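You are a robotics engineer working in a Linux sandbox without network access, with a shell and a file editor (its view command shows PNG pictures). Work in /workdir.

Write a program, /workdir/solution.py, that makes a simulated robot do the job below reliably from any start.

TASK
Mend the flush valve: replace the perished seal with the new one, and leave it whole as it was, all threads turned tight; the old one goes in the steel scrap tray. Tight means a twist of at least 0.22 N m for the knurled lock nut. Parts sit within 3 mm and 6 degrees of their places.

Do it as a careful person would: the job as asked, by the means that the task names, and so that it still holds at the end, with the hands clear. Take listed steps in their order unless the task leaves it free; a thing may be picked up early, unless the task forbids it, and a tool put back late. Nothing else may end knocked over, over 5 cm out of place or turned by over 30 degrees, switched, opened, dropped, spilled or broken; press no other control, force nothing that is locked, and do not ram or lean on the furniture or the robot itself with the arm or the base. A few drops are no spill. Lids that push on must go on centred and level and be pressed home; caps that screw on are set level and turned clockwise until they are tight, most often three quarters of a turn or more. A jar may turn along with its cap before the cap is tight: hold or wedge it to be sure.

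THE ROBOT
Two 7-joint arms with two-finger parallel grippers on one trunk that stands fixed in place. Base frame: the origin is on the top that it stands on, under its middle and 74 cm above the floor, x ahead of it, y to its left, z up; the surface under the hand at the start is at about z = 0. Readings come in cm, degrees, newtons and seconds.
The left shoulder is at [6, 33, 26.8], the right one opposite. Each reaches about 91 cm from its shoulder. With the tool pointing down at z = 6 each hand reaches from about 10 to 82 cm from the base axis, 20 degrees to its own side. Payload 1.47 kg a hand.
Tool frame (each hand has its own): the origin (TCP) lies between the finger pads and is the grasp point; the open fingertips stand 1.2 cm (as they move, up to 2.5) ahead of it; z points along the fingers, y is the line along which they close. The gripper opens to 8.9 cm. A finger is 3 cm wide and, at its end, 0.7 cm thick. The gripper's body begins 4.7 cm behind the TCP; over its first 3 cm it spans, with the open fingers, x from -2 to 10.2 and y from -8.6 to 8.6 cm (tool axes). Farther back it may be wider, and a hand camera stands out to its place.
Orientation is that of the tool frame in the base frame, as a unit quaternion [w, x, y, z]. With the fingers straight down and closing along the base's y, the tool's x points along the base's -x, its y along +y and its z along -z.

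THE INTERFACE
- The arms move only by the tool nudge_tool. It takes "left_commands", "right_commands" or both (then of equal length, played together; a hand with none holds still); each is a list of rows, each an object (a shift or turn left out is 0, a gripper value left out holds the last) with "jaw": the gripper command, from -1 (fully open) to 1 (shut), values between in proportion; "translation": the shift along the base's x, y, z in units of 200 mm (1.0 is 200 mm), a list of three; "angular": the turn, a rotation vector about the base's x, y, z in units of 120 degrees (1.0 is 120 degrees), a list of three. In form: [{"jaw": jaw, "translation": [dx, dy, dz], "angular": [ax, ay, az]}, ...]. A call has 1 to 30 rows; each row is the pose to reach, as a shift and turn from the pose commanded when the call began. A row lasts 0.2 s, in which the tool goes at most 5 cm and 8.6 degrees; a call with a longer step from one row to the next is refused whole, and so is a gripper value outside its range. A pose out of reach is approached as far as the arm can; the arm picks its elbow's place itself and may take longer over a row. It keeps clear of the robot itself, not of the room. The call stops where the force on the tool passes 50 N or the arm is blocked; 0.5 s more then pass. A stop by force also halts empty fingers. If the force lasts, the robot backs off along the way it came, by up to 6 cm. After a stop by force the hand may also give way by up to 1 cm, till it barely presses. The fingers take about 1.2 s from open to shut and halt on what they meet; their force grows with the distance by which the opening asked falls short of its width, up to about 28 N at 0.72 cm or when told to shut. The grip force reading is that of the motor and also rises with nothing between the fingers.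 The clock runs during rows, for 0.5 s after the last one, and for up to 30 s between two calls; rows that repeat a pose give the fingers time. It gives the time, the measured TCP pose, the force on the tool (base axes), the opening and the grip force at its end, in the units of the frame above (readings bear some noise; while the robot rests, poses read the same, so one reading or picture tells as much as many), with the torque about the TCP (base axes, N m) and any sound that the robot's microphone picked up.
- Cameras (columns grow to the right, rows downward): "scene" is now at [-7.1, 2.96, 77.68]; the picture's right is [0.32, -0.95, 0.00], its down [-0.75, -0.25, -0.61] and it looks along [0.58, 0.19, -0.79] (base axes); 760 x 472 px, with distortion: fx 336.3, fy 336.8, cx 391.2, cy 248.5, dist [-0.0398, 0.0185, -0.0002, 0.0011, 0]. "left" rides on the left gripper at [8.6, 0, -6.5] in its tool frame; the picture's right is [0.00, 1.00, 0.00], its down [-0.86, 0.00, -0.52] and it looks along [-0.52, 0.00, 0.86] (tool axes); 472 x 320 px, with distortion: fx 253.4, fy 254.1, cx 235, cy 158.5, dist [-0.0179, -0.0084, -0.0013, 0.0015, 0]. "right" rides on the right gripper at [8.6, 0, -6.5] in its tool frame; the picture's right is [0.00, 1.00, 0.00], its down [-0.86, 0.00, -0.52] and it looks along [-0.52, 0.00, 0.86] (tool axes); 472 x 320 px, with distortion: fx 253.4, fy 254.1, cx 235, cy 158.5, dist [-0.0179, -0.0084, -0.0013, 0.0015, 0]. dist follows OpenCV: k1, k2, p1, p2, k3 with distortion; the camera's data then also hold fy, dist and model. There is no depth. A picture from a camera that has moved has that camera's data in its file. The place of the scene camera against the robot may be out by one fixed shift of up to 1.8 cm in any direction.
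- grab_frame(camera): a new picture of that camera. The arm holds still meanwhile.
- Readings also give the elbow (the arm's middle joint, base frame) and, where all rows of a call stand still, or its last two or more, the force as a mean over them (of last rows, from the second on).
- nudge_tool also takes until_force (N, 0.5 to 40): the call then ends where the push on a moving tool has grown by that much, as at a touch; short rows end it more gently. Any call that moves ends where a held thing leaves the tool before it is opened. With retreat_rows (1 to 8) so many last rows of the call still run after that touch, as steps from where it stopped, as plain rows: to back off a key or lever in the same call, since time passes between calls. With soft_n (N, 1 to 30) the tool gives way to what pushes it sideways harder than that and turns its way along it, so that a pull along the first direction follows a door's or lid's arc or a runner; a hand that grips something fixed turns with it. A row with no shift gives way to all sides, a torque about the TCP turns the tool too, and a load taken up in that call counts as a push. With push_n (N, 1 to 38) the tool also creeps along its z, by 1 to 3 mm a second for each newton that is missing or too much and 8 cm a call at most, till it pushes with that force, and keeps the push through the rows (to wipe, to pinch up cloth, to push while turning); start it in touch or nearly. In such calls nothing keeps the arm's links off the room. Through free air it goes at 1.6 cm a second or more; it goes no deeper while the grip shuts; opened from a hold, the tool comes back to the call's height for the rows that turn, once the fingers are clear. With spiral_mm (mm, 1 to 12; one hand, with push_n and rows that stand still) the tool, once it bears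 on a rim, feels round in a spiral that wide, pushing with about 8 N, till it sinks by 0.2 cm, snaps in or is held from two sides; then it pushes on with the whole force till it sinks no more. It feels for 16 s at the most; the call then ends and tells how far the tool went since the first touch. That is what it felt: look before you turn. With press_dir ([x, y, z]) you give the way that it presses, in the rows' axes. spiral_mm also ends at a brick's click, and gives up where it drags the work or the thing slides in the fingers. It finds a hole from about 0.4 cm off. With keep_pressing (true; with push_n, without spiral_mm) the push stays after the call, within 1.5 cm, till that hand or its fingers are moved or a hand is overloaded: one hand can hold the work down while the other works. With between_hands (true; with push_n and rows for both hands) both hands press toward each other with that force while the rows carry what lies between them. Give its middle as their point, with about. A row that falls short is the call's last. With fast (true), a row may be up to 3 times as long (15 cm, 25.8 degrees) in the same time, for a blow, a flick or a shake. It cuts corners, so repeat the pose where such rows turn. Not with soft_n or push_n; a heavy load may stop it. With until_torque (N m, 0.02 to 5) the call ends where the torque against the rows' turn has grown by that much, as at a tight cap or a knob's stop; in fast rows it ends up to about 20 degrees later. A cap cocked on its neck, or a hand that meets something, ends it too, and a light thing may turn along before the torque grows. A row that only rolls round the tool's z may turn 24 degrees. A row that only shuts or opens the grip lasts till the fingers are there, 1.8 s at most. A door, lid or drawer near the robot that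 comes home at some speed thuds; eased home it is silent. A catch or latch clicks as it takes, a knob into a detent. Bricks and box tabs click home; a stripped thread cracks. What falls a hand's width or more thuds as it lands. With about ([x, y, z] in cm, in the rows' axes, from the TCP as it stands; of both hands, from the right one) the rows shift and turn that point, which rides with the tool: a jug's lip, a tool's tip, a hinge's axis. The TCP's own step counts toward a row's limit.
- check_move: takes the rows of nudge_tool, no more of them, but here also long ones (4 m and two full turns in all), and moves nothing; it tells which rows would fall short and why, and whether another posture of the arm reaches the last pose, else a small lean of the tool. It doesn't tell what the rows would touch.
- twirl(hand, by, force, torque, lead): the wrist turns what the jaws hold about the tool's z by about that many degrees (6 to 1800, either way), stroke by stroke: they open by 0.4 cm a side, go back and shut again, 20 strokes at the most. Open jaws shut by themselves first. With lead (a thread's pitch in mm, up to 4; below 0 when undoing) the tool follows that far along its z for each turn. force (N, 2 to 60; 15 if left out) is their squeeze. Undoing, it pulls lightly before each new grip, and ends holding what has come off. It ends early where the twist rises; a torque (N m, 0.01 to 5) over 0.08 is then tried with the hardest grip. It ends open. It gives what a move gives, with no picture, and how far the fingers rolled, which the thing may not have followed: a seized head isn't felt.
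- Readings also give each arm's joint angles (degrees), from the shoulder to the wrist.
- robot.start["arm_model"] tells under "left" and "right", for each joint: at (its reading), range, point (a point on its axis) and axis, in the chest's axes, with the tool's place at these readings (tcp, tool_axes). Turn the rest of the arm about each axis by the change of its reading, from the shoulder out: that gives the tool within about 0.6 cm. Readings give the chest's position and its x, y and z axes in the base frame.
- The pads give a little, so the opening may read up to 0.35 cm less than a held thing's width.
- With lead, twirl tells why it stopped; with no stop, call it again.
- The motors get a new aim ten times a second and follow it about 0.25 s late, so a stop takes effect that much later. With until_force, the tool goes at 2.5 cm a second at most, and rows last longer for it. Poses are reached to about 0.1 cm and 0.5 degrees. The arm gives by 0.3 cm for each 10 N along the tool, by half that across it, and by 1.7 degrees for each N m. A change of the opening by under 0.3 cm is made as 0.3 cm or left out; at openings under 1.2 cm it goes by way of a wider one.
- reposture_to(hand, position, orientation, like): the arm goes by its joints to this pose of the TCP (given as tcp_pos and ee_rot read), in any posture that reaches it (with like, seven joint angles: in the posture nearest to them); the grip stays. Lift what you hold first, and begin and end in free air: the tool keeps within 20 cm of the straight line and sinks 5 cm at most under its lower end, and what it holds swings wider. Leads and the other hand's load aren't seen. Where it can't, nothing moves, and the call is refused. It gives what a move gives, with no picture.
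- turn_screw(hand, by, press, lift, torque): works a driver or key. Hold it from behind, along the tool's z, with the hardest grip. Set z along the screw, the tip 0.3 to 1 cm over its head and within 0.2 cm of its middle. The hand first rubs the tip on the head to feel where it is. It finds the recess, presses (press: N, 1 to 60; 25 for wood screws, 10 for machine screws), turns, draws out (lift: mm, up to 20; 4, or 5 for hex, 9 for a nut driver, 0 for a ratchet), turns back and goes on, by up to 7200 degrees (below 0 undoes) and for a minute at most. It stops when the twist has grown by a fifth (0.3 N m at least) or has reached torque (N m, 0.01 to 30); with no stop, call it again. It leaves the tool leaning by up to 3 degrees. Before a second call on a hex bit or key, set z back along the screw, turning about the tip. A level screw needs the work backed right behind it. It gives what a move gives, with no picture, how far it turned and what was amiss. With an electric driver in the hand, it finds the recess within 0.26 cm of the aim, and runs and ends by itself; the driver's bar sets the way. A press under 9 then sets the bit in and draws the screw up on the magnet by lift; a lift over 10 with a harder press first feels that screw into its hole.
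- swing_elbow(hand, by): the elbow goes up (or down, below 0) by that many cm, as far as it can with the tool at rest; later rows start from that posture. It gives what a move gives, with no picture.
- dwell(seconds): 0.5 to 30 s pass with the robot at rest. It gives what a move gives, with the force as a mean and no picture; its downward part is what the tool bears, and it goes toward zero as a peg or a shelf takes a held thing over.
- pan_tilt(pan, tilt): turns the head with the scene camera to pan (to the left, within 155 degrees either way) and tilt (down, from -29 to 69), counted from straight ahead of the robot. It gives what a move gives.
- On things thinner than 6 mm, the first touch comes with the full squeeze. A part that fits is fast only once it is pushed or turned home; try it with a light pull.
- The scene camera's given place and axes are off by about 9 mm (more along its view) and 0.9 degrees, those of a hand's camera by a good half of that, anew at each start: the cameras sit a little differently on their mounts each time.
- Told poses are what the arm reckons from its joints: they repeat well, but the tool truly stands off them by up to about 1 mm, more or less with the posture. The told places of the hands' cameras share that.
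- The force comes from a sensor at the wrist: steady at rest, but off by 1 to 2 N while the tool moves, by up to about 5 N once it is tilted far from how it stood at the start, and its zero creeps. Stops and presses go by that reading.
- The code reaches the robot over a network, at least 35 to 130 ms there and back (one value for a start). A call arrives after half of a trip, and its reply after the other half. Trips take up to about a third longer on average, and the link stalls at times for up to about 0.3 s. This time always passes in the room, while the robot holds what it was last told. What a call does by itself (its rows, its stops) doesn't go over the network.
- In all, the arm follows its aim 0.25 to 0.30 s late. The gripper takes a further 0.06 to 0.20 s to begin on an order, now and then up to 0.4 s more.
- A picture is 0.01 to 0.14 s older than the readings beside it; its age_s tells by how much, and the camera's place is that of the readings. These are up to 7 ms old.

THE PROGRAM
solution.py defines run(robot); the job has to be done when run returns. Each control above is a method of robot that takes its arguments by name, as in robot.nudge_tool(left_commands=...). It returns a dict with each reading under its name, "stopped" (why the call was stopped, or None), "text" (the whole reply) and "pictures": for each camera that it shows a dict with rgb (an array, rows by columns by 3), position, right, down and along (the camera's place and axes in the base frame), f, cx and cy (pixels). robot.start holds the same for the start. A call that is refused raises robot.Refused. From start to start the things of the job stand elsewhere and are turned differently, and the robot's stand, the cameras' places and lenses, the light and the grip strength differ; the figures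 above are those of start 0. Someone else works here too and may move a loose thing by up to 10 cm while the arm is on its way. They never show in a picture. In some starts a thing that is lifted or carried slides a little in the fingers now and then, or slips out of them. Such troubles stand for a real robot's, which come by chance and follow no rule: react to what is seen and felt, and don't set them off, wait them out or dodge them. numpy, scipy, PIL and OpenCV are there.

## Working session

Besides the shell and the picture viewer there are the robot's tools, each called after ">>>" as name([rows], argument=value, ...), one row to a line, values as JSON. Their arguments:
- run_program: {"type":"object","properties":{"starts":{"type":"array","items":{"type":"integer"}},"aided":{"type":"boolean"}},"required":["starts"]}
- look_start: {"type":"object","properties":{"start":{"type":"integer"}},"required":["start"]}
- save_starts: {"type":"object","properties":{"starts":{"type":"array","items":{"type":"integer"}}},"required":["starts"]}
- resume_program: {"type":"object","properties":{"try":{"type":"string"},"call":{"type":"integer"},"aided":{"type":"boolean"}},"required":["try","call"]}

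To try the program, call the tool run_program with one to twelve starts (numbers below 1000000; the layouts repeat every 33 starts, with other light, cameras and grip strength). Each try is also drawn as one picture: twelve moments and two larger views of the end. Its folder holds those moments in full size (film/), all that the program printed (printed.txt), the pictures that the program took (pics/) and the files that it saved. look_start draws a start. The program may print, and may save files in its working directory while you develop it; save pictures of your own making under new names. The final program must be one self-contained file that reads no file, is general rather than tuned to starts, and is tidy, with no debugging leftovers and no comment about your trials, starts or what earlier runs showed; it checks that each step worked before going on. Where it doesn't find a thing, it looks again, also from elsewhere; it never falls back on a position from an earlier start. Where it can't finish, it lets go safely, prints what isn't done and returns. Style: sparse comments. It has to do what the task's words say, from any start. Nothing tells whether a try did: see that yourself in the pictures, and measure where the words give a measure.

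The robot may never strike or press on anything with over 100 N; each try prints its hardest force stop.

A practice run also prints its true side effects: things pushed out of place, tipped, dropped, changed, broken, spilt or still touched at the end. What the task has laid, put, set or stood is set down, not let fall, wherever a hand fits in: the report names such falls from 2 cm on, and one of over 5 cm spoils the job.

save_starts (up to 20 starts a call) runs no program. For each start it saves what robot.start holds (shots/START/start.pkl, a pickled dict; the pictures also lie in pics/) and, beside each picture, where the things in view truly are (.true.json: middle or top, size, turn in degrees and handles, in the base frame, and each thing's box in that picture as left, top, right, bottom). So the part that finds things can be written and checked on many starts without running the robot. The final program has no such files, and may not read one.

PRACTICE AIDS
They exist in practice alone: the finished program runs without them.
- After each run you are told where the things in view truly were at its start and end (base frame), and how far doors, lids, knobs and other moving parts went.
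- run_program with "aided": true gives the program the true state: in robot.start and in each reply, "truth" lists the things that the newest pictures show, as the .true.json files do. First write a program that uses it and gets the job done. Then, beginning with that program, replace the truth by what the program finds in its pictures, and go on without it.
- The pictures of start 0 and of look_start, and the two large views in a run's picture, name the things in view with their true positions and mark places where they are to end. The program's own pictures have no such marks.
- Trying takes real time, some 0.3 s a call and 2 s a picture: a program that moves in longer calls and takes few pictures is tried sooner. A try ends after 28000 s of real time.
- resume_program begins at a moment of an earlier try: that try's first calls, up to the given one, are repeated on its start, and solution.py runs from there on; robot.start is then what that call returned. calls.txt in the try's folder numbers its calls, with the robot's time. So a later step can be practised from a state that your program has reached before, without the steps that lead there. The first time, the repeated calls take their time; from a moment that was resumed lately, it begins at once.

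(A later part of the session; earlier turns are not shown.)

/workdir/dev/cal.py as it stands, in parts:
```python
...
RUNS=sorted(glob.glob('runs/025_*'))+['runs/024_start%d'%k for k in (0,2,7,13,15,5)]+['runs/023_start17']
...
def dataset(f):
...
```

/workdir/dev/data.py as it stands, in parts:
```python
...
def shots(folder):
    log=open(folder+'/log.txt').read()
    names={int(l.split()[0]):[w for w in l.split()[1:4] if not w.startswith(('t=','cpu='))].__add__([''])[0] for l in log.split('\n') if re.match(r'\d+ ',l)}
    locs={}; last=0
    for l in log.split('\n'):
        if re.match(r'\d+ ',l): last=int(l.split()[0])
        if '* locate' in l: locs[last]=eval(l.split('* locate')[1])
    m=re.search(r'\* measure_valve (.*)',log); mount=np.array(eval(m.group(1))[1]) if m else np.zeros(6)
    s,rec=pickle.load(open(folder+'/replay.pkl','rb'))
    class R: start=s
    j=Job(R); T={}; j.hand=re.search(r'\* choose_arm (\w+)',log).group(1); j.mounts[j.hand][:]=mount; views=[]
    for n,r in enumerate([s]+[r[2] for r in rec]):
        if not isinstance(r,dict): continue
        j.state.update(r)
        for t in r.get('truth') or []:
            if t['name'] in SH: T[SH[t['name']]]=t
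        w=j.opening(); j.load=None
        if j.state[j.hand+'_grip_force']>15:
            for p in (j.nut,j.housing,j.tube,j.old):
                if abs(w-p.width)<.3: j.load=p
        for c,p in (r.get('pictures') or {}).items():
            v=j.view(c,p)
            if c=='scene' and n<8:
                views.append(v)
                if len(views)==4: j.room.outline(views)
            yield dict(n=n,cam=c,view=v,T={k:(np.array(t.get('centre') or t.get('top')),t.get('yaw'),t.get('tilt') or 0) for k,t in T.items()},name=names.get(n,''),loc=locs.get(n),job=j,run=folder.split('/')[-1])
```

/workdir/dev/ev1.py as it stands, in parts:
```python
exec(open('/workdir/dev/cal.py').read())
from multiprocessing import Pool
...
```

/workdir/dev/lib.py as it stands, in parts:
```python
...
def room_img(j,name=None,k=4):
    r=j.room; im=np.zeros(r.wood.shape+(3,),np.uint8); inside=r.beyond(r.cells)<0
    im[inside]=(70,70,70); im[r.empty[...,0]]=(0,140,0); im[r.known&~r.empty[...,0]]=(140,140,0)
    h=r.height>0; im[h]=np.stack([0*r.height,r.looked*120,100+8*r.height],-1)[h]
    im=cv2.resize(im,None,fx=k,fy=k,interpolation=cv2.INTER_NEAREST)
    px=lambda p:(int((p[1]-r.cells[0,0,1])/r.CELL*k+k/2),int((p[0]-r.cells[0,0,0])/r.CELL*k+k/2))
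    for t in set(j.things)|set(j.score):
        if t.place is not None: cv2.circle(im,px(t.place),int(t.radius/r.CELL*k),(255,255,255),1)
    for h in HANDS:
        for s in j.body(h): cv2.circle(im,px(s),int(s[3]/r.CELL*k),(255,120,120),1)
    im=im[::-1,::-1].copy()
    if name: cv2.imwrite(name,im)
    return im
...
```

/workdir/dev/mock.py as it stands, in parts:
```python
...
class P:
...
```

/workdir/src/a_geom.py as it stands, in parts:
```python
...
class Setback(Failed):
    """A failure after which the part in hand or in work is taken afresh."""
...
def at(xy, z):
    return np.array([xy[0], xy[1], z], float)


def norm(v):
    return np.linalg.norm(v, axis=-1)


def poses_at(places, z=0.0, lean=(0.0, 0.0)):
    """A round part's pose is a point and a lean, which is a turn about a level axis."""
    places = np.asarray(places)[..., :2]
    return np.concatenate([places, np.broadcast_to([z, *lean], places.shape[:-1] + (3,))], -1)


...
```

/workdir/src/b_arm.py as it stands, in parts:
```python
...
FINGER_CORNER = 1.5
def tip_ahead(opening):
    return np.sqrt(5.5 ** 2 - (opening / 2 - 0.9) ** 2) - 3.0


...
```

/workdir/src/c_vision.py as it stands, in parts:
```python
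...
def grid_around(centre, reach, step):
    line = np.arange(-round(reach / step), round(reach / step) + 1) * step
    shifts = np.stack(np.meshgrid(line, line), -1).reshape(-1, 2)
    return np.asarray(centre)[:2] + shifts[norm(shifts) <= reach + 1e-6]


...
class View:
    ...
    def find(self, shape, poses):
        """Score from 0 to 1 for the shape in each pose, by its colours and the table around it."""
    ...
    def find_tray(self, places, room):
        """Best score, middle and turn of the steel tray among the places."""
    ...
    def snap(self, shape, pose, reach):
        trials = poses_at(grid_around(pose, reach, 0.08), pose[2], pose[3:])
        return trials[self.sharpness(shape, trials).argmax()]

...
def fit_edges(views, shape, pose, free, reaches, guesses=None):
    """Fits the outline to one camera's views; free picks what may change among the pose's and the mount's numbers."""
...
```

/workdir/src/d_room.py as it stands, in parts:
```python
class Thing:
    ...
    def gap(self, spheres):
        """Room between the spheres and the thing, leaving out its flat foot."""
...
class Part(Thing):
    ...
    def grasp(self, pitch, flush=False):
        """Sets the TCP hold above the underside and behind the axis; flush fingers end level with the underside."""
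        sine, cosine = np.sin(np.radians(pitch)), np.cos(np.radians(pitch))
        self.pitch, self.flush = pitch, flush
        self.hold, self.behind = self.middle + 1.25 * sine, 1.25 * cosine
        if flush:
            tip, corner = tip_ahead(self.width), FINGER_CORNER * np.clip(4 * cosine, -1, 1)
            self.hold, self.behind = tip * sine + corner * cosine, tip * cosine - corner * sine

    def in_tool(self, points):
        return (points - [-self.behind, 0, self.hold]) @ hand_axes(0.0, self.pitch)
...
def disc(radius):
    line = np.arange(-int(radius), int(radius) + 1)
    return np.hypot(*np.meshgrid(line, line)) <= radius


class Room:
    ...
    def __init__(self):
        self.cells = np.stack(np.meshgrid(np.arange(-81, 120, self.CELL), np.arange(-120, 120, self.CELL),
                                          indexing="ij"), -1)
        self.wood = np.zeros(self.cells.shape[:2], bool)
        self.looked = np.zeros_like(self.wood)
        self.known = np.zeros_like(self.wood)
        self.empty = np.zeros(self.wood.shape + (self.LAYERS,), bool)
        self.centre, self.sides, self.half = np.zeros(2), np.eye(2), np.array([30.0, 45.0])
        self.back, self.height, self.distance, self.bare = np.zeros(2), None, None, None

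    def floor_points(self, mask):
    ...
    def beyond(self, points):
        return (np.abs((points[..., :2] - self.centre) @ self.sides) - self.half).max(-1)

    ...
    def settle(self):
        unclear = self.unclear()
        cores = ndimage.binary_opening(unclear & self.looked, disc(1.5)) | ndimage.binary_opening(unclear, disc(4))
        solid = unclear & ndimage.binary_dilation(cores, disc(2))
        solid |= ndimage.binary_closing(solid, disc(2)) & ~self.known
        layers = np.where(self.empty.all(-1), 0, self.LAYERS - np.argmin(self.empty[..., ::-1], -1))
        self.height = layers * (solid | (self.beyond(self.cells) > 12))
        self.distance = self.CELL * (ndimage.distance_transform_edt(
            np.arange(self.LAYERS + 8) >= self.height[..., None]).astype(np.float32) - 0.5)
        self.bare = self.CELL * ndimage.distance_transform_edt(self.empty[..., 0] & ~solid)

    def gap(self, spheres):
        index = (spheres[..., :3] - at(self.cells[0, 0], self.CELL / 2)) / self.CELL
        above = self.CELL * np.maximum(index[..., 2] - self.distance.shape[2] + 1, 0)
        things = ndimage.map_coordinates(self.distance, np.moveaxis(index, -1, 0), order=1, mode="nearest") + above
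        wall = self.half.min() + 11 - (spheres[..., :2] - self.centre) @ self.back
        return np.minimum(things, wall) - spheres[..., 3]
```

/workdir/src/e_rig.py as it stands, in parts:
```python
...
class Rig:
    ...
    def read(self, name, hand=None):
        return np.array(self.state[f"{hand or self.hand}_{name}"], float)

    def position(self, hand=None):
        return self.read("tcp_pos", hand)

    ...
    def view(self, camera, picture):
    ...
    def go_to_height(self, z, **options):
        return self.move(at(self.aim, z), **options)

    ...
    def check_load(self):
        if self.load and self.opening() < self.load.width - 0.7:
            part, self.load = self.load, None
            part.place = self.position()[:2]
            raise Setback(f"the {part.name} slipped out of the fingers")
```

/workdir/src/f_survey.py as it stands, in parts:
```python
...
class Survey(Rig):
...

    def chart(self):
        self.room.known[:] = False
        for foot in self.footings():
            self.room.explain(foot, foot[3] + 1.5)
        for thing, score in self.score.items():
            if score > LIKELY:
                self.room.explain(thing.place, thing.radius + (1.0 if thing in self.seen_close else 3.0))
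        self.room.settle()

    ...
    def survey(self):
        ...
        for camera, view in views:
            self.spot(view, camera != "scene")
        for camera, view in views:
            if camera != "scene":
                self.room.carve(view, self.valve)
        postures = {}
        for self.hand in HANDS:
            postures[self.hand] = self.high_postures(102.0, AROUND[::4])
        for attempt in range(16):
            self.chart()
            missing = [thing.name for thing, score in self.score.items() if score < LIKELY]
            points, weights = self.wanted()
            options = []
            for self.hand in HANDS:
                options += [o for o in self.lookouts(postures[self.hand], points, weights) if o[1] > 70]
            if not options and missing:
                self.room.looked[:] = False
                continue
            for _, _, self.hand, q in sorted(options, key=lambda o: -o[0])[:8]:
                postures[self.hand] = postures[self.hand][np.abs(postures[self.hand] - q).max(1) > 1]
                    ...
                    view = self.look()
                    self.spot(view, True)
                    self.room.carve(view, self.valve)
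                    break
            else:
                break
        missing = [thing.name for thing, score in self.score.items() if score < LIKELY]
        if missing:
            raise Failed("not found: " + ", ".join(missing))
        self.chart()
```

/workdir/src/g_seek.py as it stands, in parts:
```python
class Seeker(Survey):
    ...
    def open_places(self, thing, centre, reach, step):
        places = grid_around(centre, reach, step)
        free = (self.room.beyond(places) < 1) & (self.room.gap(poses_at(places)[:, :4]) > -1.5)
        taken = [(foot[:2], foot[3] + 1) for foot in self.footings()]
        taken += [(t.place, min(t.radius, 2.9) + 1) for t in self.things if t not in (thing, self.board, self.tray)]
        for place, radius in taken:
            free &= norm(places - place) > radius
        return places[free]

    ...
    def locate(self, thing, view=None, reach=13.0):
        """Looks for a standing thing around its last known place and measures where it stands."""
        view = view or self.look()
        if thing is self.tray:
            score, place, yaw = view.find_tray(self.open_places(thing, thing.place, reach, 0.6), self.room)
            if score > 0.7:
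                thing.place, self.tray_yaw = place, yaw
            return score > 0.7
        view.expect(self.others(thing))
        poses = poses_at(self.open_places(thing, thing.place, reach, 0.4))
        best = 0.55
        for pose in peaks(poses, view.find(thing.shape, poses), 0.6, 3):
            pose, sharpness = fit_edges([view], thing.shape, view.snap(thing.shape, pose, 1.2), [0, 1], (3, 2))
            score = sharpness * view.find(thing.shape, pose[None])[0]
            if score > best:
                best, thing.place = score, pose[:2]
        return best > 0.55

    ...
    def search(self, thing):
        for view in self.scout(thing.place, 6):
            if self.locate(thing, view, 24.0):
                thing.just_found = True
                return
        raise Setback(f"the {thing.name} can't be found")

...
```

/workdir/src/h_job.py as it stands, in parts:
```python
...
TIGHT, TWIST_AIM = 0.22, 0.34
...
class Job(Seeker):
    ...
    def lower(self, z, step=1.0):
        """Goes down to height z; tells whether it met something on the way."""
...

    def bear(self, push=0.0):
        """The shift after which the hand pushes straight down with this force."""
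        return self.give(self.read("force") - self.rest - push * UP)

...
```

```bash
s=s.replace("ROD_TOP = 16.1\nLEAD","LEAD")
cut('class Job(Survey):','        self.stack = [','''class Job(Seeker):
    def __init__(self, robot):
        super().__init__(robot)
        self.nut = Part("lock nut", NUT, 3.3, 1.45, (90.0,))
        self.housing = Part("housing", HOUSING, 5.77, 9.75, (90.0, 76.0, 64.0))
        self.tube = Part("overflow tube", TUBE, 2.39, 7.25, (90.0, 76.0, 64.0))
        self.old = Part("perished seal", OLD_SEAL, 4.68, 0.71, (50.0,))
        # The float may slide along a tube that has fallen over.
        self.tube.guises += [[(2.2, -4.5, -4.0, None), (1.2, -4.0, z, "pale"), (2.15, z, z + 3.6, "blue"),
                              (1.2, z + 3.6, 4.5, "pale")] for z in (-2.8, -1.6)]
''')
cut('    def restack(self):','    def looks(','''    def enlist(self, part, seated):
        (self.stack if seated else self.things).append(part)
        self.restack()

    def unlist(self, part):
        self.stack = [p for p in self.stack if p is not part]
        self.things = [t for t in self.things if t is not part]
        self.restack()

    def restack(self):
        shown = self.stack[self.stack.index(self.housing):] if self.housing in self.stack else self.stack
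        self.valve.shape = BASE + [c for part in shown for c in part.seated]

    def underfoot(self, thing):
        """The thing itself, and the low ones that it stands on or against."""
        return [thing] + [t for t in (self.board, self.tray) if norm(t.place - thing.place) < t.radius + 1]

''')
s=s.replace("skip, ways = [thing, self.board] if thing is self.spare else [thing], []","skip, ways = self.underfoot(thing), []")
cut('    def choose_pitch(','    def choose_arm(','''    def choose_grasp(self, part, thing, alone=False):
        """Settles on the pitch that suits the part where it is and at the valve; gives the ways to it."""
        options, bottom = [], part.seat if thing is self.valve else part.bottom
        flush = part.thin and thing is part and abs(bottom - PEG_SEAT) > 0.01
        for pitch in part.pitches:
            part.grasp(pitch, flush)
            ways = self.part_ways(part, thing, bottom, alone=alone)
            onward = ways if thing is self.valve or len(part.pitches) < 2 else self.part_ways(part, self.valve, part.seat)
            cost = (ways[0].cost + onward[0].cost) / 2 + 0.6 * (90 - pitch) if ways and onward else np.inf
            options.append((cost, pitch, ways))
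        cost, pitch, ways = min(options, key=lambda option: option[0])
        part.grasp(pitch, flush)
        return ways if cost < np.inf else []

    def outlook(self, alone):
        """This hand's best ways to the old seal, the new one, the tray, the housing and the nut."""
        ways = [self.choose_grasp(self.old, self.valve, alone), self.choose_grasp(self.spare, self.spare, alone),
                self.tray_ways(alone), self.choose_grasp(self.housing, self.valve, alone)]
        rolling = all(ways) and self.rolling_ways(alone)
        return [w[0] for w in ways] + rolling[:8] if rolling else None

''')
cut('    def face(self, place):','    def stand_over_part(','''    def stand_over(self, thing, plan):
        """Takes the first pose of a planned way and follows the thing till it is seen under the hand."""
        for attempt in range(6):
            aim, way = thing.place, self.enter(plan())
            if way is None:
                raise Setback(f"no clear way to the {thing.name}")
            trusted, thing.just_found = thing.just_found, False
            if self.locate(thing) or trusted:
                if norm(thing.place - aim) < 1.5:
                    return way.azimuth
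            elif isinstance(thing, Part):
                raise Setback(f"the {thing.name} isn't where it was left")
            else:
                self.search(thing)
        raise Setback(f"the {thing.name} doesn't stay in one place")

''')
cut('    def measure_valve(self):','    def follow_valve(','''    def measure_valve(self):
        """Views from all round the valve show how the hand's camera sits, and then where the valve stands."""
        mount = self.mounts[self.hand]
        for attempt in range(4):
            mount[:] = 0
            self.stand_over(self.valve, self.high_ways)
            self.stand_over(self.valve, self.rolling_ways)
            views, places = [], []
            for leg in range(3):
                self.roll(self.free_roll(1) if leg == 0 else -self.free_roll(-1) / (3 - leg))
                views.append(self.look())
                self.room.carve(views[-1], self.valve)
                if self.locate(self.valve, views[-1]):
                    places.append(self.valve.place)
            if len(places) == 3 and np.ptp(places, axis=0).max() < 3.0:
                self.valve.place, sharpness = calibrate(views, self.valve.shape, np.mean(places, 0))
                if sharpness > 0.82 - 0.04 * attempt and np.abs(mount).max() < 2.5:
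                    self.calibrated = True
                    return self.chart()
        raise Failed("the valve can't be measured")

''')
s=s.replace('''    def choose_grasp(''','''    def high_ways(self):
        azimuths = [way.azimuth for way in self.rolling_ways()[:4]]
        return self.ways([(at(self.valve.place, 29.0), 0.0, 0.0, 90.0)], azimuths, self.opening())

    def choose_grasp(''')
s=s.replace('raise Failed("the lock nut can\'t be gripped")','raise Setback("the lock nut can\'t be gripped")')
cut('    def lift(self, part):','    def let_go(','''    def lift(self, part):
        self.unlist(part)
        self.load = part
        self.go_to_height(ROD_TOP + 1.8 + part.hold, step=2.5)
        self.check_load()

    def close_in(self, part, z):
        """Goes down round the part and shuts; flush fingers first feel for the surface under it."""
        self.rest = self.read("force")
        touched = self.lower(z + 1.0)
        if not touched:
            touched = self.lower(z - 0.8 * part.flush, 0.25 if part.flush else 1.0)
        if self.position()[2] > z + 0.8:
            return False
        if touched:
            advance = (tip_ahead(part.width) - tip_ahead(self.opening())) * -self.axes()[2, 2]
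            self.rows([((self.bear()[2] + advance) * UP, 0, None)])
        if self.shut_on(part):
            return True
        self.grip(part.spread)
        return False

    def take(self, part):
        if part is self.nut and part in self.stack:
            return self.unscrew()
        for attempt in range(2):
            thing, bottom = (self.valve, part.seat) if part in self.stack else (part, part.bottom)
            self.choose_grasp(part, thing)
            part.azimuth = azimuth = self.stand_over_part(part, thing, bottom)
            if part is self.spare and bottom == PEG_SEAT:
                self.board.place = part.place
            look = self.position()[2]
            place = thing.place - part.behind * heading(azimuth)[:2]
            self.move(at(place, look - 1.5), hand_axes(azimuth, part.pitch), part.spread)
            if abs(self.opening() - part.spread) > 0.4:
                self.grip(part.spread)
            self.move(at(place, look - 2.0))
            if self.close_in(part, bottom + part.hold):
                return self.lift(part)
            self.go_to_height(look)
        raise Setback(f"the {part.name} can't be gripped")

    def slanted_grasps(self, part, pose, extra):
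        """(cost, way, pitch against the part, TCP) for grasps that match the part's lean."""
        tilt, options = norm(pose[3:]), []
        toward = np.degrees(np.arctan2(pose[4], pose[3])) - 90
        sides = [([toward], -tilt), ([toward + 180], tilt)] if tilt > 8 else [([a], 0.0) for a in AROUND[::2]]
        for azimuth, change in sides:
            for pitch in np.arange(45.0, 151.0, 15.0):
                own = pitch + change
                if not 28 < own < (135 if part.thin else 185):
                    continue
                part.grasp(own, part.thin)
                point = posed(pose, (part.hold + extra - part.length / 2) * UP[None] - part.behind * heading(azimuth))[0]
                keys = [(at(point, z), 0.0, 0.0, pitch) for z in (ROD_TOP + 1.8 + part.hold, point[2])]
                skip = self.underfoot(part) + [self.valve] * bool(norm(pose[:2] - self.valve.place) < 2.5)
                for way in self.ways(keys, azimuth, part.spread + 0.6, skip)[:1]:
                    options.append((way.cost + 0.12 * (abs(own - 90) + abs(pitch - 90)), way, own, point))
        return sorted(options, key=lambda option: option[0])

    def pick_up(self, part, pose, guise):
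        """Takes a part that lies, leans or stands in a tight place, so that it can be stood on a free spot."""
        extra = 0.5 * guise
        for _, way, own, point in self.slanted_grasps(part, pose, extra)[:8]:
            part.grasp(own, part.thin)
            part.hold += extra
            self.load = part
            spots = self.set_down_ways(part, 1)
            self.load = None
            if spots and self.travel(way.postures[0]):
                self.rows([(0, 0, part.spread + 0.6)])
                self.go_to_height(min(point[2] + 2 * part.radius + 4, self.aim[2]))
                if self.close_in(part, point[2]):
                    part.azimuth = part.azimuth_at_valve
                    return self.lift(part)
                raise Setback(f"the {part.name} can't be gripped")
        raise Setback(f"the {part.name} lies where the hand can't take it")

    def recover(self, part):
        """Finds a part that has gone astray; one that doesn't stand in the open is picked up."""
        if part in self.stack:
            part.place = self.valve.place
        self.unlist(part)
        if self.opening() < part.spread - 0.3:
            self.grip(part.spread)
        self.go_to_height(max(self.aim[2], 30.0))
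        self.grip(8.9)
        found = self.hunt(part)
        if found is None:
            return self.enlist(part, True)
        pose, guise = found
        if part.length < 2 and norm(pose[3:]) > 90:
            pose[3:] *= 1 - 180 / norm(pose[3:])
        upright, bottom = norm(pose[3:]) < 8, pose[2] - part.length / 2
        on_rod = norm(pose[:2] - self.valve.place) < 1.2 and norm(pose[3:]) < 15
        if on_rod and (abs(bottom - part.seat) < 0.8 or part is self.nut):
            return self.enlist(part, True)
        part.place, part.azimuth = pose[:2], None
        if upright and not on_rod:
            levels = [0.0, PEG_SEAT] if part is self.spare else [0.0]
            part.shape = standing(part.seated, next((z for z in levels if abs(bottom - z) < 0.45), bottom))
            if self.choose_grasp(part, part):
                part.just_found = True
                return self.enlist(part, False)
        self.pick_up(part, pose, guise)

''')
cut('    def set_aside(self, part):','    def thread_on(','''    def set_down_ways(self, part, wanted):
        options = []
        for count, spot in zip(range(80), self.free_spots(part)):
            keys = [(at(spot.place, z + part.hold), part.behind, 0.0, part.pitch) for z in (ROD_TOP + 1.8, 0.0)]
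            ways = self.ways(keys, AROUND[::2], part.spread)
            options += [(way.cost + 0.4 * count, way, spot) for way in ways[:1]]
            if len(options) >= wanted:
                break
        return [option[1] for option in sorted(options, key=lambda option: option[0])]

    def set_aside(self, part):
        for count, way in enumerate(self.set_down_ways(part, 8)):
            if not self.travel(way.postures[0]):
                continue
            carry = self.aim
            self.go_to_height(part.hold + 3.5)
            self.check_load()
            self.rest = self.read("force")
            touched = self.lower(part.hold - 1.5, 0.4)
            if touched and self.position()[2] < part.hold + (1.5 if count == 0 else 3.0):
                part.place = (self.position() + part.behind * heading(way.azimuth))[:2]
                part.shape = standing(part.seated)
                part.azimuth_at_valve, part.azimuth = part.azimuth, way.azimuth
                self.enlist(part, False)
                return self.let_go(part.top + 5.5)
            self.move(carry)
        raise Failed(f"no free spot for the {part.name}")

    def discard(self, part):
        for attempt in range(4):
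            azimuth = self.stand_over(self.tray, self.tray_ways)
            above = at(self.tray.place, 7.0) - part.behind * heading(azimuth)
            self.move(above, hand_axes(azimuth, part.pitch))
            self.check_load()
            self.rest = self.read("force")
            touched = self.lower(part.hold + 0.1, 0.4)
            if touched and self.position()[2] < part.hold + 2.1:
                return self.let_go(14.0)
            self.move(at(above, 12.0))
        raise Setback("the perished seal can't be laid in the tray")

''')
s=s.replace("[(way.cost + 0.4 * count, way, spot) for way","[(way.cost + 0.4 * count, way) for way")
cut('    def thread_on(','    def tighten(','''    def thread_on(self, part, azimuth, bottom, slack):
        """Lowers the held part over the rod till it rests; where it catches, it feels round for the way in."""
        axes, forward = hand_axes(azimuth, part.pitch), heading(azimuth)
        centre = at(self.valve.place, 0) - part.behind * forward
        height, goal = ROD_TOP + 1.8 + part.hold, bottom + part.hold
        self.move(at(centre, height + 0.5), axes)
        self.rest = self.read("force")
        for along, across in PROBES:
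            self.move(at(centre + along * forward + across * np.cross(UP, forward), height), axes)
            stages = ((ROD_TOP - 0.8 + part.hold, 0.3), (goal + 3.6, 1.0), (goal - 0.6, 0.35))
            if not any(self.lower(z, step) for z, step in stages if goal - 0.6 <= z < self.aim[2]):
                break
            if self.position()[2] < goal + slack:
                return True
            height = self.position()[2] + 0.4
        self.go_to_height(ROD_TOP + 2.5 + part.hold)
        return False

    def refit(self, part):
        part.azimuth = part.azimuth_at_valve
        for attempt in range(2):
            known = self.valve.place
            azimuth = self.stand_over_part(part, self.valve, part.seat)
            if attempt == 0 and norm(self.valve.place - known) < 0.3:
                self.valve.place = known
            if self.thread_on(part, azimuth, part.seat, 1.4):
                self.let_go(ROD_TOP + 5.5)
                self.enlist(part, True)
                self.move(at(self.valve.place, ROD_TOP + 5.5), hand_axes(azimuth))
                if not self.locate(self.valve):
                    raise Setback(f"the {part.name} isn't seen in its place")
                return
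        raise Setback(f"the {part.name} doesn't go over the rod")

''')
s=s.replace('''            raise Failed("the lock nut doesn't go onto the rod")
        self.load = None
        self.stack.append(part)
        self.restack()
''','''            raise Setback("the lock nut doesn't go onto the rod")
        self.load = None
        self.enlist(part, True)
''')
cut('        if best < TIGHT:',None,'''        if best < TIGHT:
            raise Setback("the lock nut isn't tight")
        if self.unwound > 360 * 2.5:
            raise Setback("the lock nut binds before it is down")

    def shift(self, part, put):
        """Takes a part and puts it where it belongs; after a setback it is found, stood up and taken afresh."""
        problem = None
        for attempt in range(7):
            try:
                if problem and not self.load:
                    self.recover(part)
                if self.load and put != self.set_aside:
                    self.set_aside(part)
                if not self.load:
                    self.take(part)
                return put(part)
            except Setback as setback:
                problem = setback
                print("Trying again:", problem)
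        raise problem

    def prepare(self):
        self.survey()
        self.choose_arm()
        self.face(self.valve.place)
        self.measure_valve()

    def withdraw(self):
        """Sets down what the hand holds, opens it and takes it up out of the way."""
        try:
            if self.load:
                self.set_aside(self.load)
        except Failed:
            if self.load:
                self.lower(self.load.hold - 1.0)
        self.load = None
        if self.read("grip_force") > 5:
            self.rows([(0, 0, min(self.opening() + 2.0, 8.9))])
        self.go_to_height(max(self.aim[2], 30.0))

    def mend(self):
        """Gives the steps that are left undone."""
        steps = [(f"take off the {part.name}", part, self.set_aside) for part in (self.nut, self.housing, self.tube)]
        steps += [("lay the perished seal in the scrap tray", self.old, self.discard)]
        steps += [(f"put on the {part.name}", part, self.refit) for part in (self.spare, self.tube, self.housing)]
        steps += [("screw the lock nut on tight", self.nut, self.screw_on)]
        try:
            self.prepare()
            while steps:
                self.shift(*steps[0][1:])
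                steps.pop(0)
        except (Failed, self.robot.Refused) as problem:
            print("Stopped:", problem)
        with contextlib.suppress(Failed, self.robot.Refused):
            self.withdraw()
        return [step[0] for step in steps]


def run(robot):
    undone = Job(robot).mend()
    print("Not done: " + "; ".join(undone) if undone else "The seal is replaced and the lock nut is tight.")
''')
open(p,'w').write(s)
p='/workdir/src/a_geom.py'; s=open(p).read()
s=s.replace('import cv2\n','import contextlib\n\nimport cv2\n',1)
open(p,'w').write(s)
E
dev/build.sh; cat dev/mock.py dev/m2.py
```

```text
1798 solution.py
"""Crude stand-in for the robot: kinematics, vertical contacts, flat-colour pictures."""
exec(open('/workdir/dev/lib.py').read())
class Refused(Exception): pass
COL={'grey':(110,112,112),'plain':(70,70,68),'red':(190,60,50),'blue':(60,90,190),'pale':(205,203,195),'dark':(45,45,45),None:(150,150,150)}
def boxhit(c,size,yaw,eye,rays):
    R=turn(yaw*UP); e=(eye-c)@R; d=rays@R; d=np.where(np.abs(d)<1e-6,1e-6,d)
    t0,t1=(-np.array(size)/2-e)/d,(np.array(size)/2-e)/d
    a,b=np.minimum(t0,t1).max(-1),np.maximum(t0,t1).min(-1)
    return np.where((a<b)&(a>0),a,np.inf)
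class P:
    def __init__(s,name,shape,xy,width,z=None):
        s.name,s.shape,s.width=name,standing(shape),width; s.seat=min(c[1] for c in shape)
        s.p=at(xy,s.seat if z is None else z); s.h=max(c[2] for c in s.shape); s.r=max(c[0] for c in s.shape)
class Mock:
    Refused=Refused
    def __init__(s,st,T,table,seed=0):
        s.start=dict(load(st)); s.state={k:v for k,v in s.start.items() if k not in('pictures','arm_model')}
        s.K={h:Kinematics(s.start,h) for h in HANDS}; s.q={h:np.array(s.start[h+'_joint angles']) for h in HANDS}
        s.w={h:8.89 for h in HANDS}; s.t=0.; s.T=T; s.table=table; s.rng=np.random.default_rng(seed)
        v=T['flush valve base']['centre'][:2]; s.valve=np.array(v)
        s.parts={p.name:p for p in [P('old',OLD_SEAL,v,4.68),P('tube',TUBE,v,2.39),P('hous',HOUSING,v,5.77),P('nut',NUT,v,3.3),P('new',NEW_SEAL,T['new seal']['centre'],4.68,2.0)]}
        s.board=np.array(T['new seal']['centre'][:2]); s.tray=np.array(T['scrap']['top'][:2]); s.trayyaw=T['scrap']['yaw']
        s.held=None; s.thread=0.; s.force=0.; s.mz=0.; s.pan=list(s.start['head pan, tilt']); s.worst={}; s.hook=None; s.n=0
        s.boxes=[]
        if 'valve leaflet' in T:
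            t=T['valve leaflet']; s.boxes.append((np.array(t['centre']),t['size'],t['yaw'],(215,215,215)))
        for n,c in (('small t-shirt',(220,120,50)),('purple towel',(120,70,150))):
            if n in T:
                (cx,cy),sz,an=cv2.minAreaRect(np.array(T[n]['corners'],np.float32)[:,:2].copy()); h=T[n]['top_z']
                s.boxes.append((np.array([cx,cy,h/2]),(sz[0],sz[1],h),an,c))
        s.cam0={c:s.start['pictures'][c] for c in HANDS+('scene',)}
        s.start['pictures']={c:s.picture(c) for c in s.cam0}
    def picture(s,c):
        pic=dict(s.cam0[c])
        if c=='scene':
            a,t=s.pan; R=hand_axes(a,t); pic.update(position=np.array([-7.,0,78])+2*heading(a),along=R[:,2],down=R[:,0],right=-R[:,1])
            pic['right']=np.cross(pic['down'],pic['along'])
        else:
            p,R=s.K[c].pose(s.q[c]); n=np.hypot(.86,.52)
            pic.update(position=p+R@[8.6,0,-6.5],right=R@[0,1,0],down=R@[-.86/n,0,-.52/n],along=R@[-.52/n,0,.86/n])
        pic['dist']=np.zeros(5); H,W=pic['rgb'].shape[:2]
        u,v=np.meshgrid(np.arange(W),np.arange(H)); eye=pic['position']
        rays=(((u-pic['cx'])/pic['f'])[...,None]*pic['right']+((v-pic['cy'])/pic['fy'])[...,None]*pic['down']+pic['along']).astype(np.float32)
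        t=np.where(rays[...,2]<-1e-3,-eye[2]/np.minimum(rays[...,2],-1e-3),1e5); g=eye+t[...,None]*rays
        cen,sides,half=s.table; on=(np.abs((g[...,:2]-cen)@sides)<half).all(-1)
        im=np.where(on[...,None],[190,160,115],[120,120,118]).astype(np.float32); t=np.where(on,t,1e5)
        def put(tt,col,sl=np.s_[:,:]):
            m=tt<t[sl]; t[sl][m]=tt[m]; im[sl][m]=col if np.ndim(col)==1 else col[m]
        def window(c,r):
            l=(c-eye); z=l@pic['along']
            if z<-r: return None
            if z<r*1.3: return np.s_[:,:]
            x,y=pic['cx']+pic['f']*(l@pic['right'])/z,pic['cy']+pic['f']*(l@pic['down'])/z; k=pic['f']*r/(z-r)*1.6+2
            sl=np.s_[max(0,int(y-k)):max(0,int(y+k)),max(0,int(x-k)):max(0,int(x+k))]
            return sl if t[sl].size else None
        for c_,size,yaw,col in s.boxes+[(at(s.tray,1.4),(13,11,2.8),s.trayyaw,(150,152,152)),(at(s.board,.4),(11,11,.8),0,(180,150,105))]:
            sl=window(c_,norm(np.array(size))/2)
            if sl: put(boxhit(c_,size,yaw,eye,rays[sl]),np.array(col),sl)
        for shape,base in [(BASE,at(s.valve,0))]+[(p.shape,p.p) for p in s.parts.values()]:
            h=max(c[2] for c in shape); sl=window(base+h/2*UP,h/2+5)
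            if sl:
                tt,i=cast(shape,eye-base,rays[sl]); tt[tt<0]=np.inf
                z=eye[2]+tt*rays[sl][...,2]-base[2]; tops=np.array([c[2] for c in shape])[i]
                put(tt,np.array([COL[c[3]] for c in shape])[i]*np.where(np.abs(z-tops)<1e-3,1,.85)[...,None],sl)
        im*=(0.8+0.2*u/W)[...,None]
        pic['rgb']=(im+s.rng.normal(0,2,im.shape[:2])[...,None]).clip(0,255).astype(np.uint8)
        return pic
    def reply(s,stopped=None,**k):
        s.n+=1; s.t+=0.1
        if s.hook: s.hook(s)
        r=dict(stopped=stopped,text=stopped or '',time=round(s.t,1),pictures={}); r['head pan, tilt']=s.pan
        for h in HANDS:
            p,R=s.K[h].pose(s.q[h]); mine=s.held and s.held[0]==h or h==getattr(s,'last',None)
            r.update({h+'_tcp_pos':np.round(p,2).tolist(),h+'_ee_rot':to_quat(R),h+'_joint angles':s.q[h].tolist(),h+'_opening':s.w[h],h+'_grip_force':0,
                      h+'_force':[0,0,s.force*mine],h+'_moment':[0,0,s.mz*mine]})
        r.update(k); return r
    def on_rod(s,p): return norm(p.p[:2]-s.valve)<0.3 and p.p[2]<16.1
    def support(s,p,xy,z):
        if norm(xy-s.valve)<0.3:
            if p.name=='nut': return 15.3
            return p.seat
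        if norm(xy-s.valve)<p.r+0.4 and z>15: return 16.1
        if norm(xy-s.board)<1 and p.name=='new': return 2.0
        if norm(xy-s.tray)<5: return 0.4
        return 0.
    def check(s,h):
        sp=s.K[h].spheres(s.q[h],s.w[h]); o=HANDS[1-HANDS.index(h)]
        g={'mast':sphere_gap(sp[5:],MAST),'other':sphere_gap(sp[5:],s.K[o].spheres(s.q[o],s.w[o])),'table':(sp[5:-2,2]-sp[5:-2,3]).min()}
        for i,(c,size,yaw,col) in enumerate(s.boxes):
            g['box%d'%i]=(norm(np.maximum(np.abs((sp[:,:3]-c)@turn(yaw*UP))-np.array(size)/2,0))-sp[:,3])[5:].min()
        cen,sides,half=s.table; g['edge']=20-((np.abs((sp[5:,:2]-cen)@sides)-half).max(1)+sp[5:,3]).max()
        for k,v in g.items():
            if v<s.worst.get(k,(99,))[0]: s.worst[k]=(round(float(v),1),s.n+1)
    def goto(s,h,p,R):
        s.last=h; p=p.copy(); s.force=0.; K=s.K[h]; p0,R0=K.pose(s.q[h])
        if s.held:
            part,off=s.held[1:]; c=p+R@off
            if part.name=='nut' and s.on_rod(part) and part.p[2]<15.35 and (s.thread<2230 or wrap(azimuth_of(R)-azimuth_of(R0))<-0.5):
                s.thread=min(s.thread+wrap(azimuth_of(R)-azimuth_of(R0)),2232.); s.mz=max(0,-s.thread)*0.02; s.thread=max(s.thread,-25)
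                part.p[2]=14.4+max(s.thread,0)*LEAD; s.force=max((part.p[2]-c[2])*16,-2.7 if s.thread<2230 else 0)
            else:
                if s.on_rod(part): c[:2]=s.valve
                z=s.support(part,c[:2],part.p[2]); s.force=max(z-c[2],0)*19; part.p=at(c,max(z,c[2]))
        else: s.mz=0
        q,ok=K.solve(s.q[h][None],p[None],R[None],10)
        if not ok[0] or abs(q[0,6])>175.5: return 'short'
        s.q[h]=q[0]; s.check(h)
    def drop(s):
        part=s.held[1]; s.held=None; s.force=0
        if not(part.name=='nut' and s.on_rod(part)):
            z=s.support(part,part.p[:2],part.p[2])
            if part.p[2]-z>1.5: print('FALL',part.name,part.p[2]-z)
            part.p[2]=z
    def jaws(s,h,w):
        p,R=s.K[h].pose(s.q[h])
        if s.held and s.held[0]==h:
            if w<s.held[1].width: return
            s.drop()
        for part in sorted(s.parts.values(),key=lambda x:-x.width):
            if w<part.width<s.w[h]+.01 and norm(p[:2]-part.p[:2])<1.3 and part.p[2]<p[2]<part.p[2]+part.h+1.3:
                s.held=(h,part,R.T@(part.p-p)); s.w[h]=part.width; return
        s.w[h]=w
    def nudge_tool(s,left_commands=None,right_commands=None,until_force=None,until_torque=None,**k):
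        h,rows=('left',left_commands) if left_commands else ('right',right_commands)
        if not 0<len(rows)<=30: raise Refused('rows')
        p0,R0=s.K[h].pose(s.q[h]); d0,a0=np.zeros(3),np.zeros(3); f0=s.force; stop=None
        for row in rows:
            d,a=np.array(row.get('translation',[0,0,0]))*20,np.array(row.get('angular',[0,0,0]))*120
            roll=norm(np.cross(a-a0,R0[:,2]))<0.3 and norm(d-d0)<1
            if norm(d-d0)>5 or norm(a-a0)>(24.05 if roll else 8.6): raise Refused('step %s %s'%(d-d0,a-a0))
            s.t+=max(0.2,norm(d-d0)/2.5 if until_force else 0)
            for u in np.linspace(0,1,(int(norm(d-d0)/0.1) if until_force and s.held else int(norm(a-a0)/6) if until_torque else 0)+2)[1:]:
                if s.goto(h,p0+d0+u*(d-d0),turn(a0+u*(a-a0))@R0): stop='fell short'
                if until_force and s.force-f0>until_force: stop='force'
                if until_torque and s.mz>until_torque: stop='torque'
                if stop: break
            if stop: break
            if 'jaw' in row:
                w=(1-row['jaw'])/2*8.9; s.t+=min(abs(w-s.w[h]),2.5)/7*(norm(d-d0)+norm(a-a0)==0); s.jaws(h,w)
            d0,a0=d,a
        s.t+=0.5; return s.reply(stop)
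    def reposture_to(s,hand,position,orientation,like):
        q0,q1=s.q[hand].copy(),np.array(like)
        for q in np.linspace(q0,q1,12):
            s.q[hand]=q; s.check(hand)
        if s.held:
            p,R=s.K[hand].pose(q1); s.held[1].p=p+R@s.held[2]
        s.t+=0.7+np.abs(q1-q0).max()/50; return s.reply()
    def pan_tilt(s,pan,tilt): s.pan=[pan,tilt]; s.t+=2; return s.reply()
    def dwell(s,seconds): s.t+=seconds; return s.reply()
    def grab_frame(s,camera):
        s.t+=.1; return dict(stopped=None,text='',time=round(s.t,1),pictures={camera:s.picture(camera)})
def layout(st):
    L=pickle.load(open('/workdir/dev/layouts.pkl','rb')); T=dict(L[st])
    T.setdefault('new seal',{'centre':[6,-50,2.3]})
    if T['scrap']['top'][0]>70:
        T.setdefault('small t-shirt',L[0]['small t-shirt']); T.setdefault('purple towel',L[16]['purple towel']); c,half=[55,-2],[60,40]
    else:
        t=T['purple towel']['centre']; c,half=np.array(t[:2])-np.array([8.8,37.3])*(-1 if st==3 else 1),[40,60]
        T.setdefault('small t-shirt',L[17]['small t-shirt'])
    return T,(np.array(c,float),np.eye(2),np.array(half,float))
def until_fail(st):
    m=Mock(st,*layout(st)); j=Job(m)
    try: j.mend()
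    except Failed as e: print(st,'FAILED',e)
    return m,j
def gaps(j,q,opening=None,skip=()):
    arm=j.arms[j.hand]; sp=arm.spheres(q,opening or j.opening()); mv=sp[...,5:,:]
    G={'low':8*(mv[...,:-4,2]-mv[...,:-4,3]).min(-1),'over':28-(j.room.beyond(mv)+mv[...,3]).max(-1),'room':j.room.gap(mv[...,3:,:]).min(-1)-1,
       'lim':np.minimum(q-arm.low,arm.high-q).min(-1)-4,'mast':sphere_gap(mv,MAST)-1.2,'self':sphere_gap(sp[...,17:,:],sp[...,:9,:])-.8,'other':sphere_gap(mv,j.body(j.other()))-3}
    for t in j.things:
        if t not in skip: G[t.name]=t.gap(mv).min(-1)-.8
    return {k:round(float(np.min(v)),1) for k,v in G.items() if np.min(v)<2}
import os; os.environ['OMP_NUM_THREADS']=os.environ['OPENBLAS_NUM_THREADS']='1'
exec(open('/workdir/dev/mock.py').read())
exec(open('/workdir/dev/log.py').read())
import io,contextlib,multiprocessing as mp
cv2.setNumThreads(1)
def one(st):
    os.makedirs(f'/tmp/m/{st}',exist_ok=True); os.chdir(f'/tmp/m/{st}')
    m=Mock(st,*layout(st)); out=io.StringIO()
    with contextlib.redirect_stdout(out): run(m)
    ok=all(norm(m.parts[n].p-at(m.valve,m.parts[n].seat))<.3 for n in('new','tube','hous','nut')) and norm(m.parts['old'].p[:2]-m.tray)<3
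    lines=out.getvalue().strip().split('\n')
    return f"{st} {'OK' if ok else 'FAIL'} {m.last[0]} {' | '.join(l for l in lines[-4:] if not l.startswith('The seal is'))} {({k:v for k,v in m.worst.items() if v[0]<2.5 and (k!='table' or v[0]<0.5)})}"
if __name__=='__main__':
    with mp.Pool(2) as p:
        for r in p.imap(one,[int(a) for a in sys.argv[1:]] or STARTS): print(r,flush=True)
```

```bash
cd /workdir; python3 - <<'E'
def edit(p,pairs):
    s=open(p).read()
    for a,b in pairs:
        assert a in s,(p,a)
        s=s.replace(a,b)
    open(p,'w').write(s)
edit('src/d_room.py',[('''        self.hold, self.behind = self.middle + 1.25 * sine, 1.25 * cosine
        if flush:
            tip, corner = tip_ahead(self.width), FINGER_CORNER * np.clip(4 * cosine, -1, 1)
            self.hold, self.behind = tip * sine + corner * cosine, tip * cosine - corner * sine
''','''        self.hold, self.behind = self.middle + 1.25 * sine, 1.25 * cosine
        tip, corner = tip_ahead(self.width), FINGER_CORNER * np.clip(4 * cosine, -1, 1)
        self.finger_depth = tip * sine + corner * cosine
        if flush:
            self.hold, self.behind = self.finger_depth, tip * cosine - corner * sine
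'''),
('''        self.back, self.height, self.distance, self.bare = np.zeros(2), None, None, None
''','''        self.back, self.distance, self.bare, self.bulky = np.zeros(2), None, None, None
'''),
('''        self.height = layers * (solid | (self.beyond(self.cells) > 12))
''','''        height = layers * (solid | (self.beyond(self.cells) > 12))
'''),
('>= self.height[..., None]','>= height[..., None]'),
('''& ~solid)

''','''& ~solid)
        self.bulky = ndimage.binary_erosion(solid & self.looked, disc(2))

    def is_open(self, places):
        index = np.rint((places - self.cells[0, 0]) / self.CELL).astype(int).clip(0, np.array(self.bulky.shape) - 1)
        return (self.beyond(places) < 1) & ~self.bulky[tuple(index.T)]

''')])
edit('src/g_seek.py',[("free = (self.room.beyond(places) < 1) & (self.room.gap(poses_at(places)[:, :4]) > -1.5)","free = self.room.is_open(places)")])
edit('src/f_survey.py',[('''    def chart(self):
        self.room.known[:] = False
''','''    def chart(self):
'''),('''        for attempt in range(16):
            self.chart()
''','''        for attempt in range(16):
            self.room.known[:] = False
            self.chart()
'''),('''", ".join(missing))
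        self.chart()''','''", ".join(missing))
        self.room.known[:] = False
        self.chart()''')])
edit('src/h_job.py',[('''                self.search(thing)
        raise Setback(f"the {thing.name} doesn't stay''','''                self.search(thing)
            self.chart()
        raise Setback(f"the {thing.name} doesn't stay'''),
('''                    self.calibrated = True
''',''),
('''    def bear(self''','''    def touch_down(self, part, level):
        """Lowers the held part onto a surface; gives how far above the expected height it met something."""
        z = level + max(part.hold, part.finger_depth)
        self.go_to_height(z + 3.2)
        self.check_load()
        self.rest = self.read("force")
        touched = self.lower(z - 0.5, 0.4) or self.lower(z - 1.5, 0.4)
        return self.position()[2] - z if touched else np.inf

    def bear(self'''),
('''            self.go_to_height(part.hold + 3.5)
            self.check_load()
            self.rest = self.read("force")
            touched = self.lower(part.hold - 1.5, 0.4)
            if touched and self.position()[2] < part.hold + (1.5 if count == 0 else 3.0):
''','''            if self.touch_down(part, 0.0) < (1.2 if count == 0 else 3.0):
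'''),
('''            self.check_load()
            self.rest = self.read("force")
            touched = self.lower(part.hold + 0.1, 0.4)
            if touched and self.position()[2] < part.hold + 2.1:
''','''            if self.touch_down(part, 0.4) < 0.9:
'''),
("above = at(self.tray.place, 7.0)","above = at(self.tray.place, 8.0)"),
('''        if best < TIGHT:
''','''        self.unwound = max(self.unwound, 0.0)
        if best < TIGHT:
''')])
edit('dev/lib.py',[("h=r.height>0; im[h]=np.stack([0*r.height,r.looked*120,100+8*r.height],-1)[h]","H=(r.distance<0).sum(-1); h=H>0; im[h]=np.stack([0*H,r.looked*120,100+8*H],-1)[h]")])
edit('dev/mock.py',[("'plain':(70,70,68),",""),("h+'_grip_force':0,","h+'_grip_force':25*bool(s.held and s.held[0]==h),")])
E
cat > dev/ev2.py <<'E'
"""uncalibrated locate scores; tray scores; two-view fits of dropped parts"""
exec(open('/workdir/dev/cal.py').read())
from multiprocessing import Pool
def one(f):
    C,E=dataset(f); C[0]['view'].mount[:]=0; out=[]
    for e in C:
        v=e['view']; P=poses_at(grid_around(e['true']+[.13,.21],13,.4)); sc=v.find(e['shape'],P)
        p,q=fit_edges([v],e['shape'],v.snap(e['shape'],P[sc.argmax()],1.2),[0,1],(3,2)); out.append(q*v.find(e['shape'],p[None])[0])
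    tr=[]
    for s in shots(f):
        if 'discard' in s['name']:
            sc,pl,yaw=s['view'].find_tray(grid_around(s['T']['tray'][0],13,.6),s['job'].room); tr+=[sc,norm(pl-s['T']['tray'][0][:2])]
    return f[5:],np.array(out),np.array(tr)
for r in Pool(2).map(one,RUNS): print(*r)
E
export OMP_NUM_THREADS=1 OPENBLAS_NUM_THREADS=1; time python3 dev/ev2.py; cat dev/v5.py | head -30
```

```text
025_start1 [0.91 0.9  0.91 0.88 0.93] [0.45 4.21]
025_start10 [0.91 0.81 0.8  0.75 0.77] [0.33 0.  ]
025_start11 [0.9  0.75 0.71 0.8  0.72] []
025_start12 [0.91 0.88 0.87 0.91 0.88] [1.01 0.27]
025_start15 [0.9  0.79 0.8  0.84 0.77] [1.03 0.27]
025_start16 [0.83 0.61 0.63 0.67 0.64] [0.33 0.17]
025_start3 [0.91 0.82 0.83 0.82 0.83] [0.91 0.27]
025_start4 [0.93 0.85 0.84 0.88 0.86] [1.01 0.45]
025_start5 [0.94 0.93 0.9  0.9  0.88] [0.33 0.3 ]
025_start6 [0.88 0.69 0.69 0.69 0.7 ] [0.33 0.11]
025_start8 [0.92 0.71 0.68 0.72 0.72] [0.33 0.27]
025_start9 [0.95 0.93 0.92 0.92 0.92] [1.03 0.38]
024_start0 [0.93 0.87 0.9  0.9  0.9 ] [0.96 0.15]
024_start2 [0.9  0.88 0.89 0.89 0.87] [1.04 0.28]
024_start7 [0.9  0.83 0.79 0.82 0.85] [1.01 0.28]
024_start13 [0.81 0.67 0.67 0.68 0.68] [1.03 0.3 ]
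024_start15 [0.9  0.77 0.79 0.85 0.75] []
024_start5 [0.94 0.92 0.9  0.9  0.89] []
023_start17 [0.91 0.81 0.82 0.88 0.84] [0.99 0.45]
exec(open('/workdir/dev/lib.py').read())
L=pickle.load(open('dev/layouts.pkl','rb')); R={k:([],[]) for k in 'vst'}
for f in sorted(sum([glob.glob(a) for a in sys.argv[1:]],[])):
    st=int(f.split('start')[1])%33
    room=real_job(f).room
    for n,c,v,T,j in replay_views(f,19):
        places=grid_around([30,0],75,.5); places=places[room.beyond(places)<-2]
        for k,name,th in (('v','flush valve base',j.valve),('s','new seal',j.spare),('t','scrap',None)):
            t=L[st][name]; p=np.array(t.get('centre') or t['top']); vis=v.pixels(p+ring(4,0,8))[1].all()
            near=norm(places-p[:2])<4.5; far=norm(places-p[:2])>9
            if th: sc=v.find(th.shape,places); a,b,w=sc[near].max(),sc[far].max(),places[far][sc[far].argmax()]
            else: a=v.find_tray(places[near][::2],room)[0]; b,w,_=v.find_tray(places[far][::4],room)
            if vis: R[k][0].append((round(float(a),2),f[5:],n,c))
            R[k][1].append((round(float(b),2),f[5:],n,c,None if w is None else w.round().tolist()))
for k in R:
    print(k,'true',np.percentile([r[0] for r in R[k][0]],[5,10,25,50]),sorted(R[k][0])[:5]); print('  false',sorted(R[k][1],key=lambda r:-r[0])[:6])
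real	0m33.254s
user	0m59.935s
sys	0m1.524s
```

```bash
cd /workdir; sed -i "s/if c=='scene' and n<8:/if c=='scene' and n<14:/" dev/data.py; python3 - <<'E'
p='src/g_seek.py'; s=open(p).read()
s=s.replace("        best = 0.55\n","        best = least = 0.55 if view.mount.any() else 0.42\n").replace("return best > 0.55","return best > least")
open(p,'w').write(s)
p='dev/v5.py'; s=open(p).read()
s=s.replace("v.find(th.shape,places)","v.find(th.shape,poses_at(places))")
open(p,'w').write(s)
E
export OMP_NUM_THREADS=1 OPENBLAS_NUM_THREADS=1; (python3 dev/v5.py 'runs/025_*' 'runs/023_start17' 'runs/024_start7' 'runs/024_start13' 'runs/021_start27' > /tmp/v5.txt 2>&1 &) ; sed -i 's/^for r in Pool(2).map(one,RUNS): print(\*r)/print([(r[0],r[2].round(2).tolist()) for r in Pool(2).map(one,RUNS)])/' dev/ev2.py; python3 dev/ev2.py; sleep 100; cat /tmp/v5.txt
```

```text
[('025_start1', [0.93, 0.0]), ('025_start10', [1.03, 0.27]), ('025_start11', []), ('025_start12', [1.01, 0.27]), ('025_start15', [1.03, 0.27]), ('025_start16', [1.03, 0.14]), ('025_start3', [1.04, 0.27]), ('025_start4', [1.01, 0.45]), ('025_start5', [1.03, 0.28]), ('025_start6', [0.95, 0.27]), ('025_start8', [1.01, 0.28]), ('025_start9', [1.03, 0.38]), ('024_start0', [0.96, 0.15]), ('024_start2', [1.04, 0.28]), ('024_start7', [1.01, 0.28]), ('024_start13', [1.03, 0.3]), ('024_start15', []), ('024_start5', []), ('023_start17', [0.96, 0.15])]
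Traceback (most recent call last):
  File "/workdir/dev/v5.py", line 9, in <module>
    t=L[st][name]; p=np.array(t.get('centre') or t['top']); vis=v.pixels(p+ring(4,0,8))[1].all()
      ~~~~~^^^^^^
KeyError: 'new seal'
```

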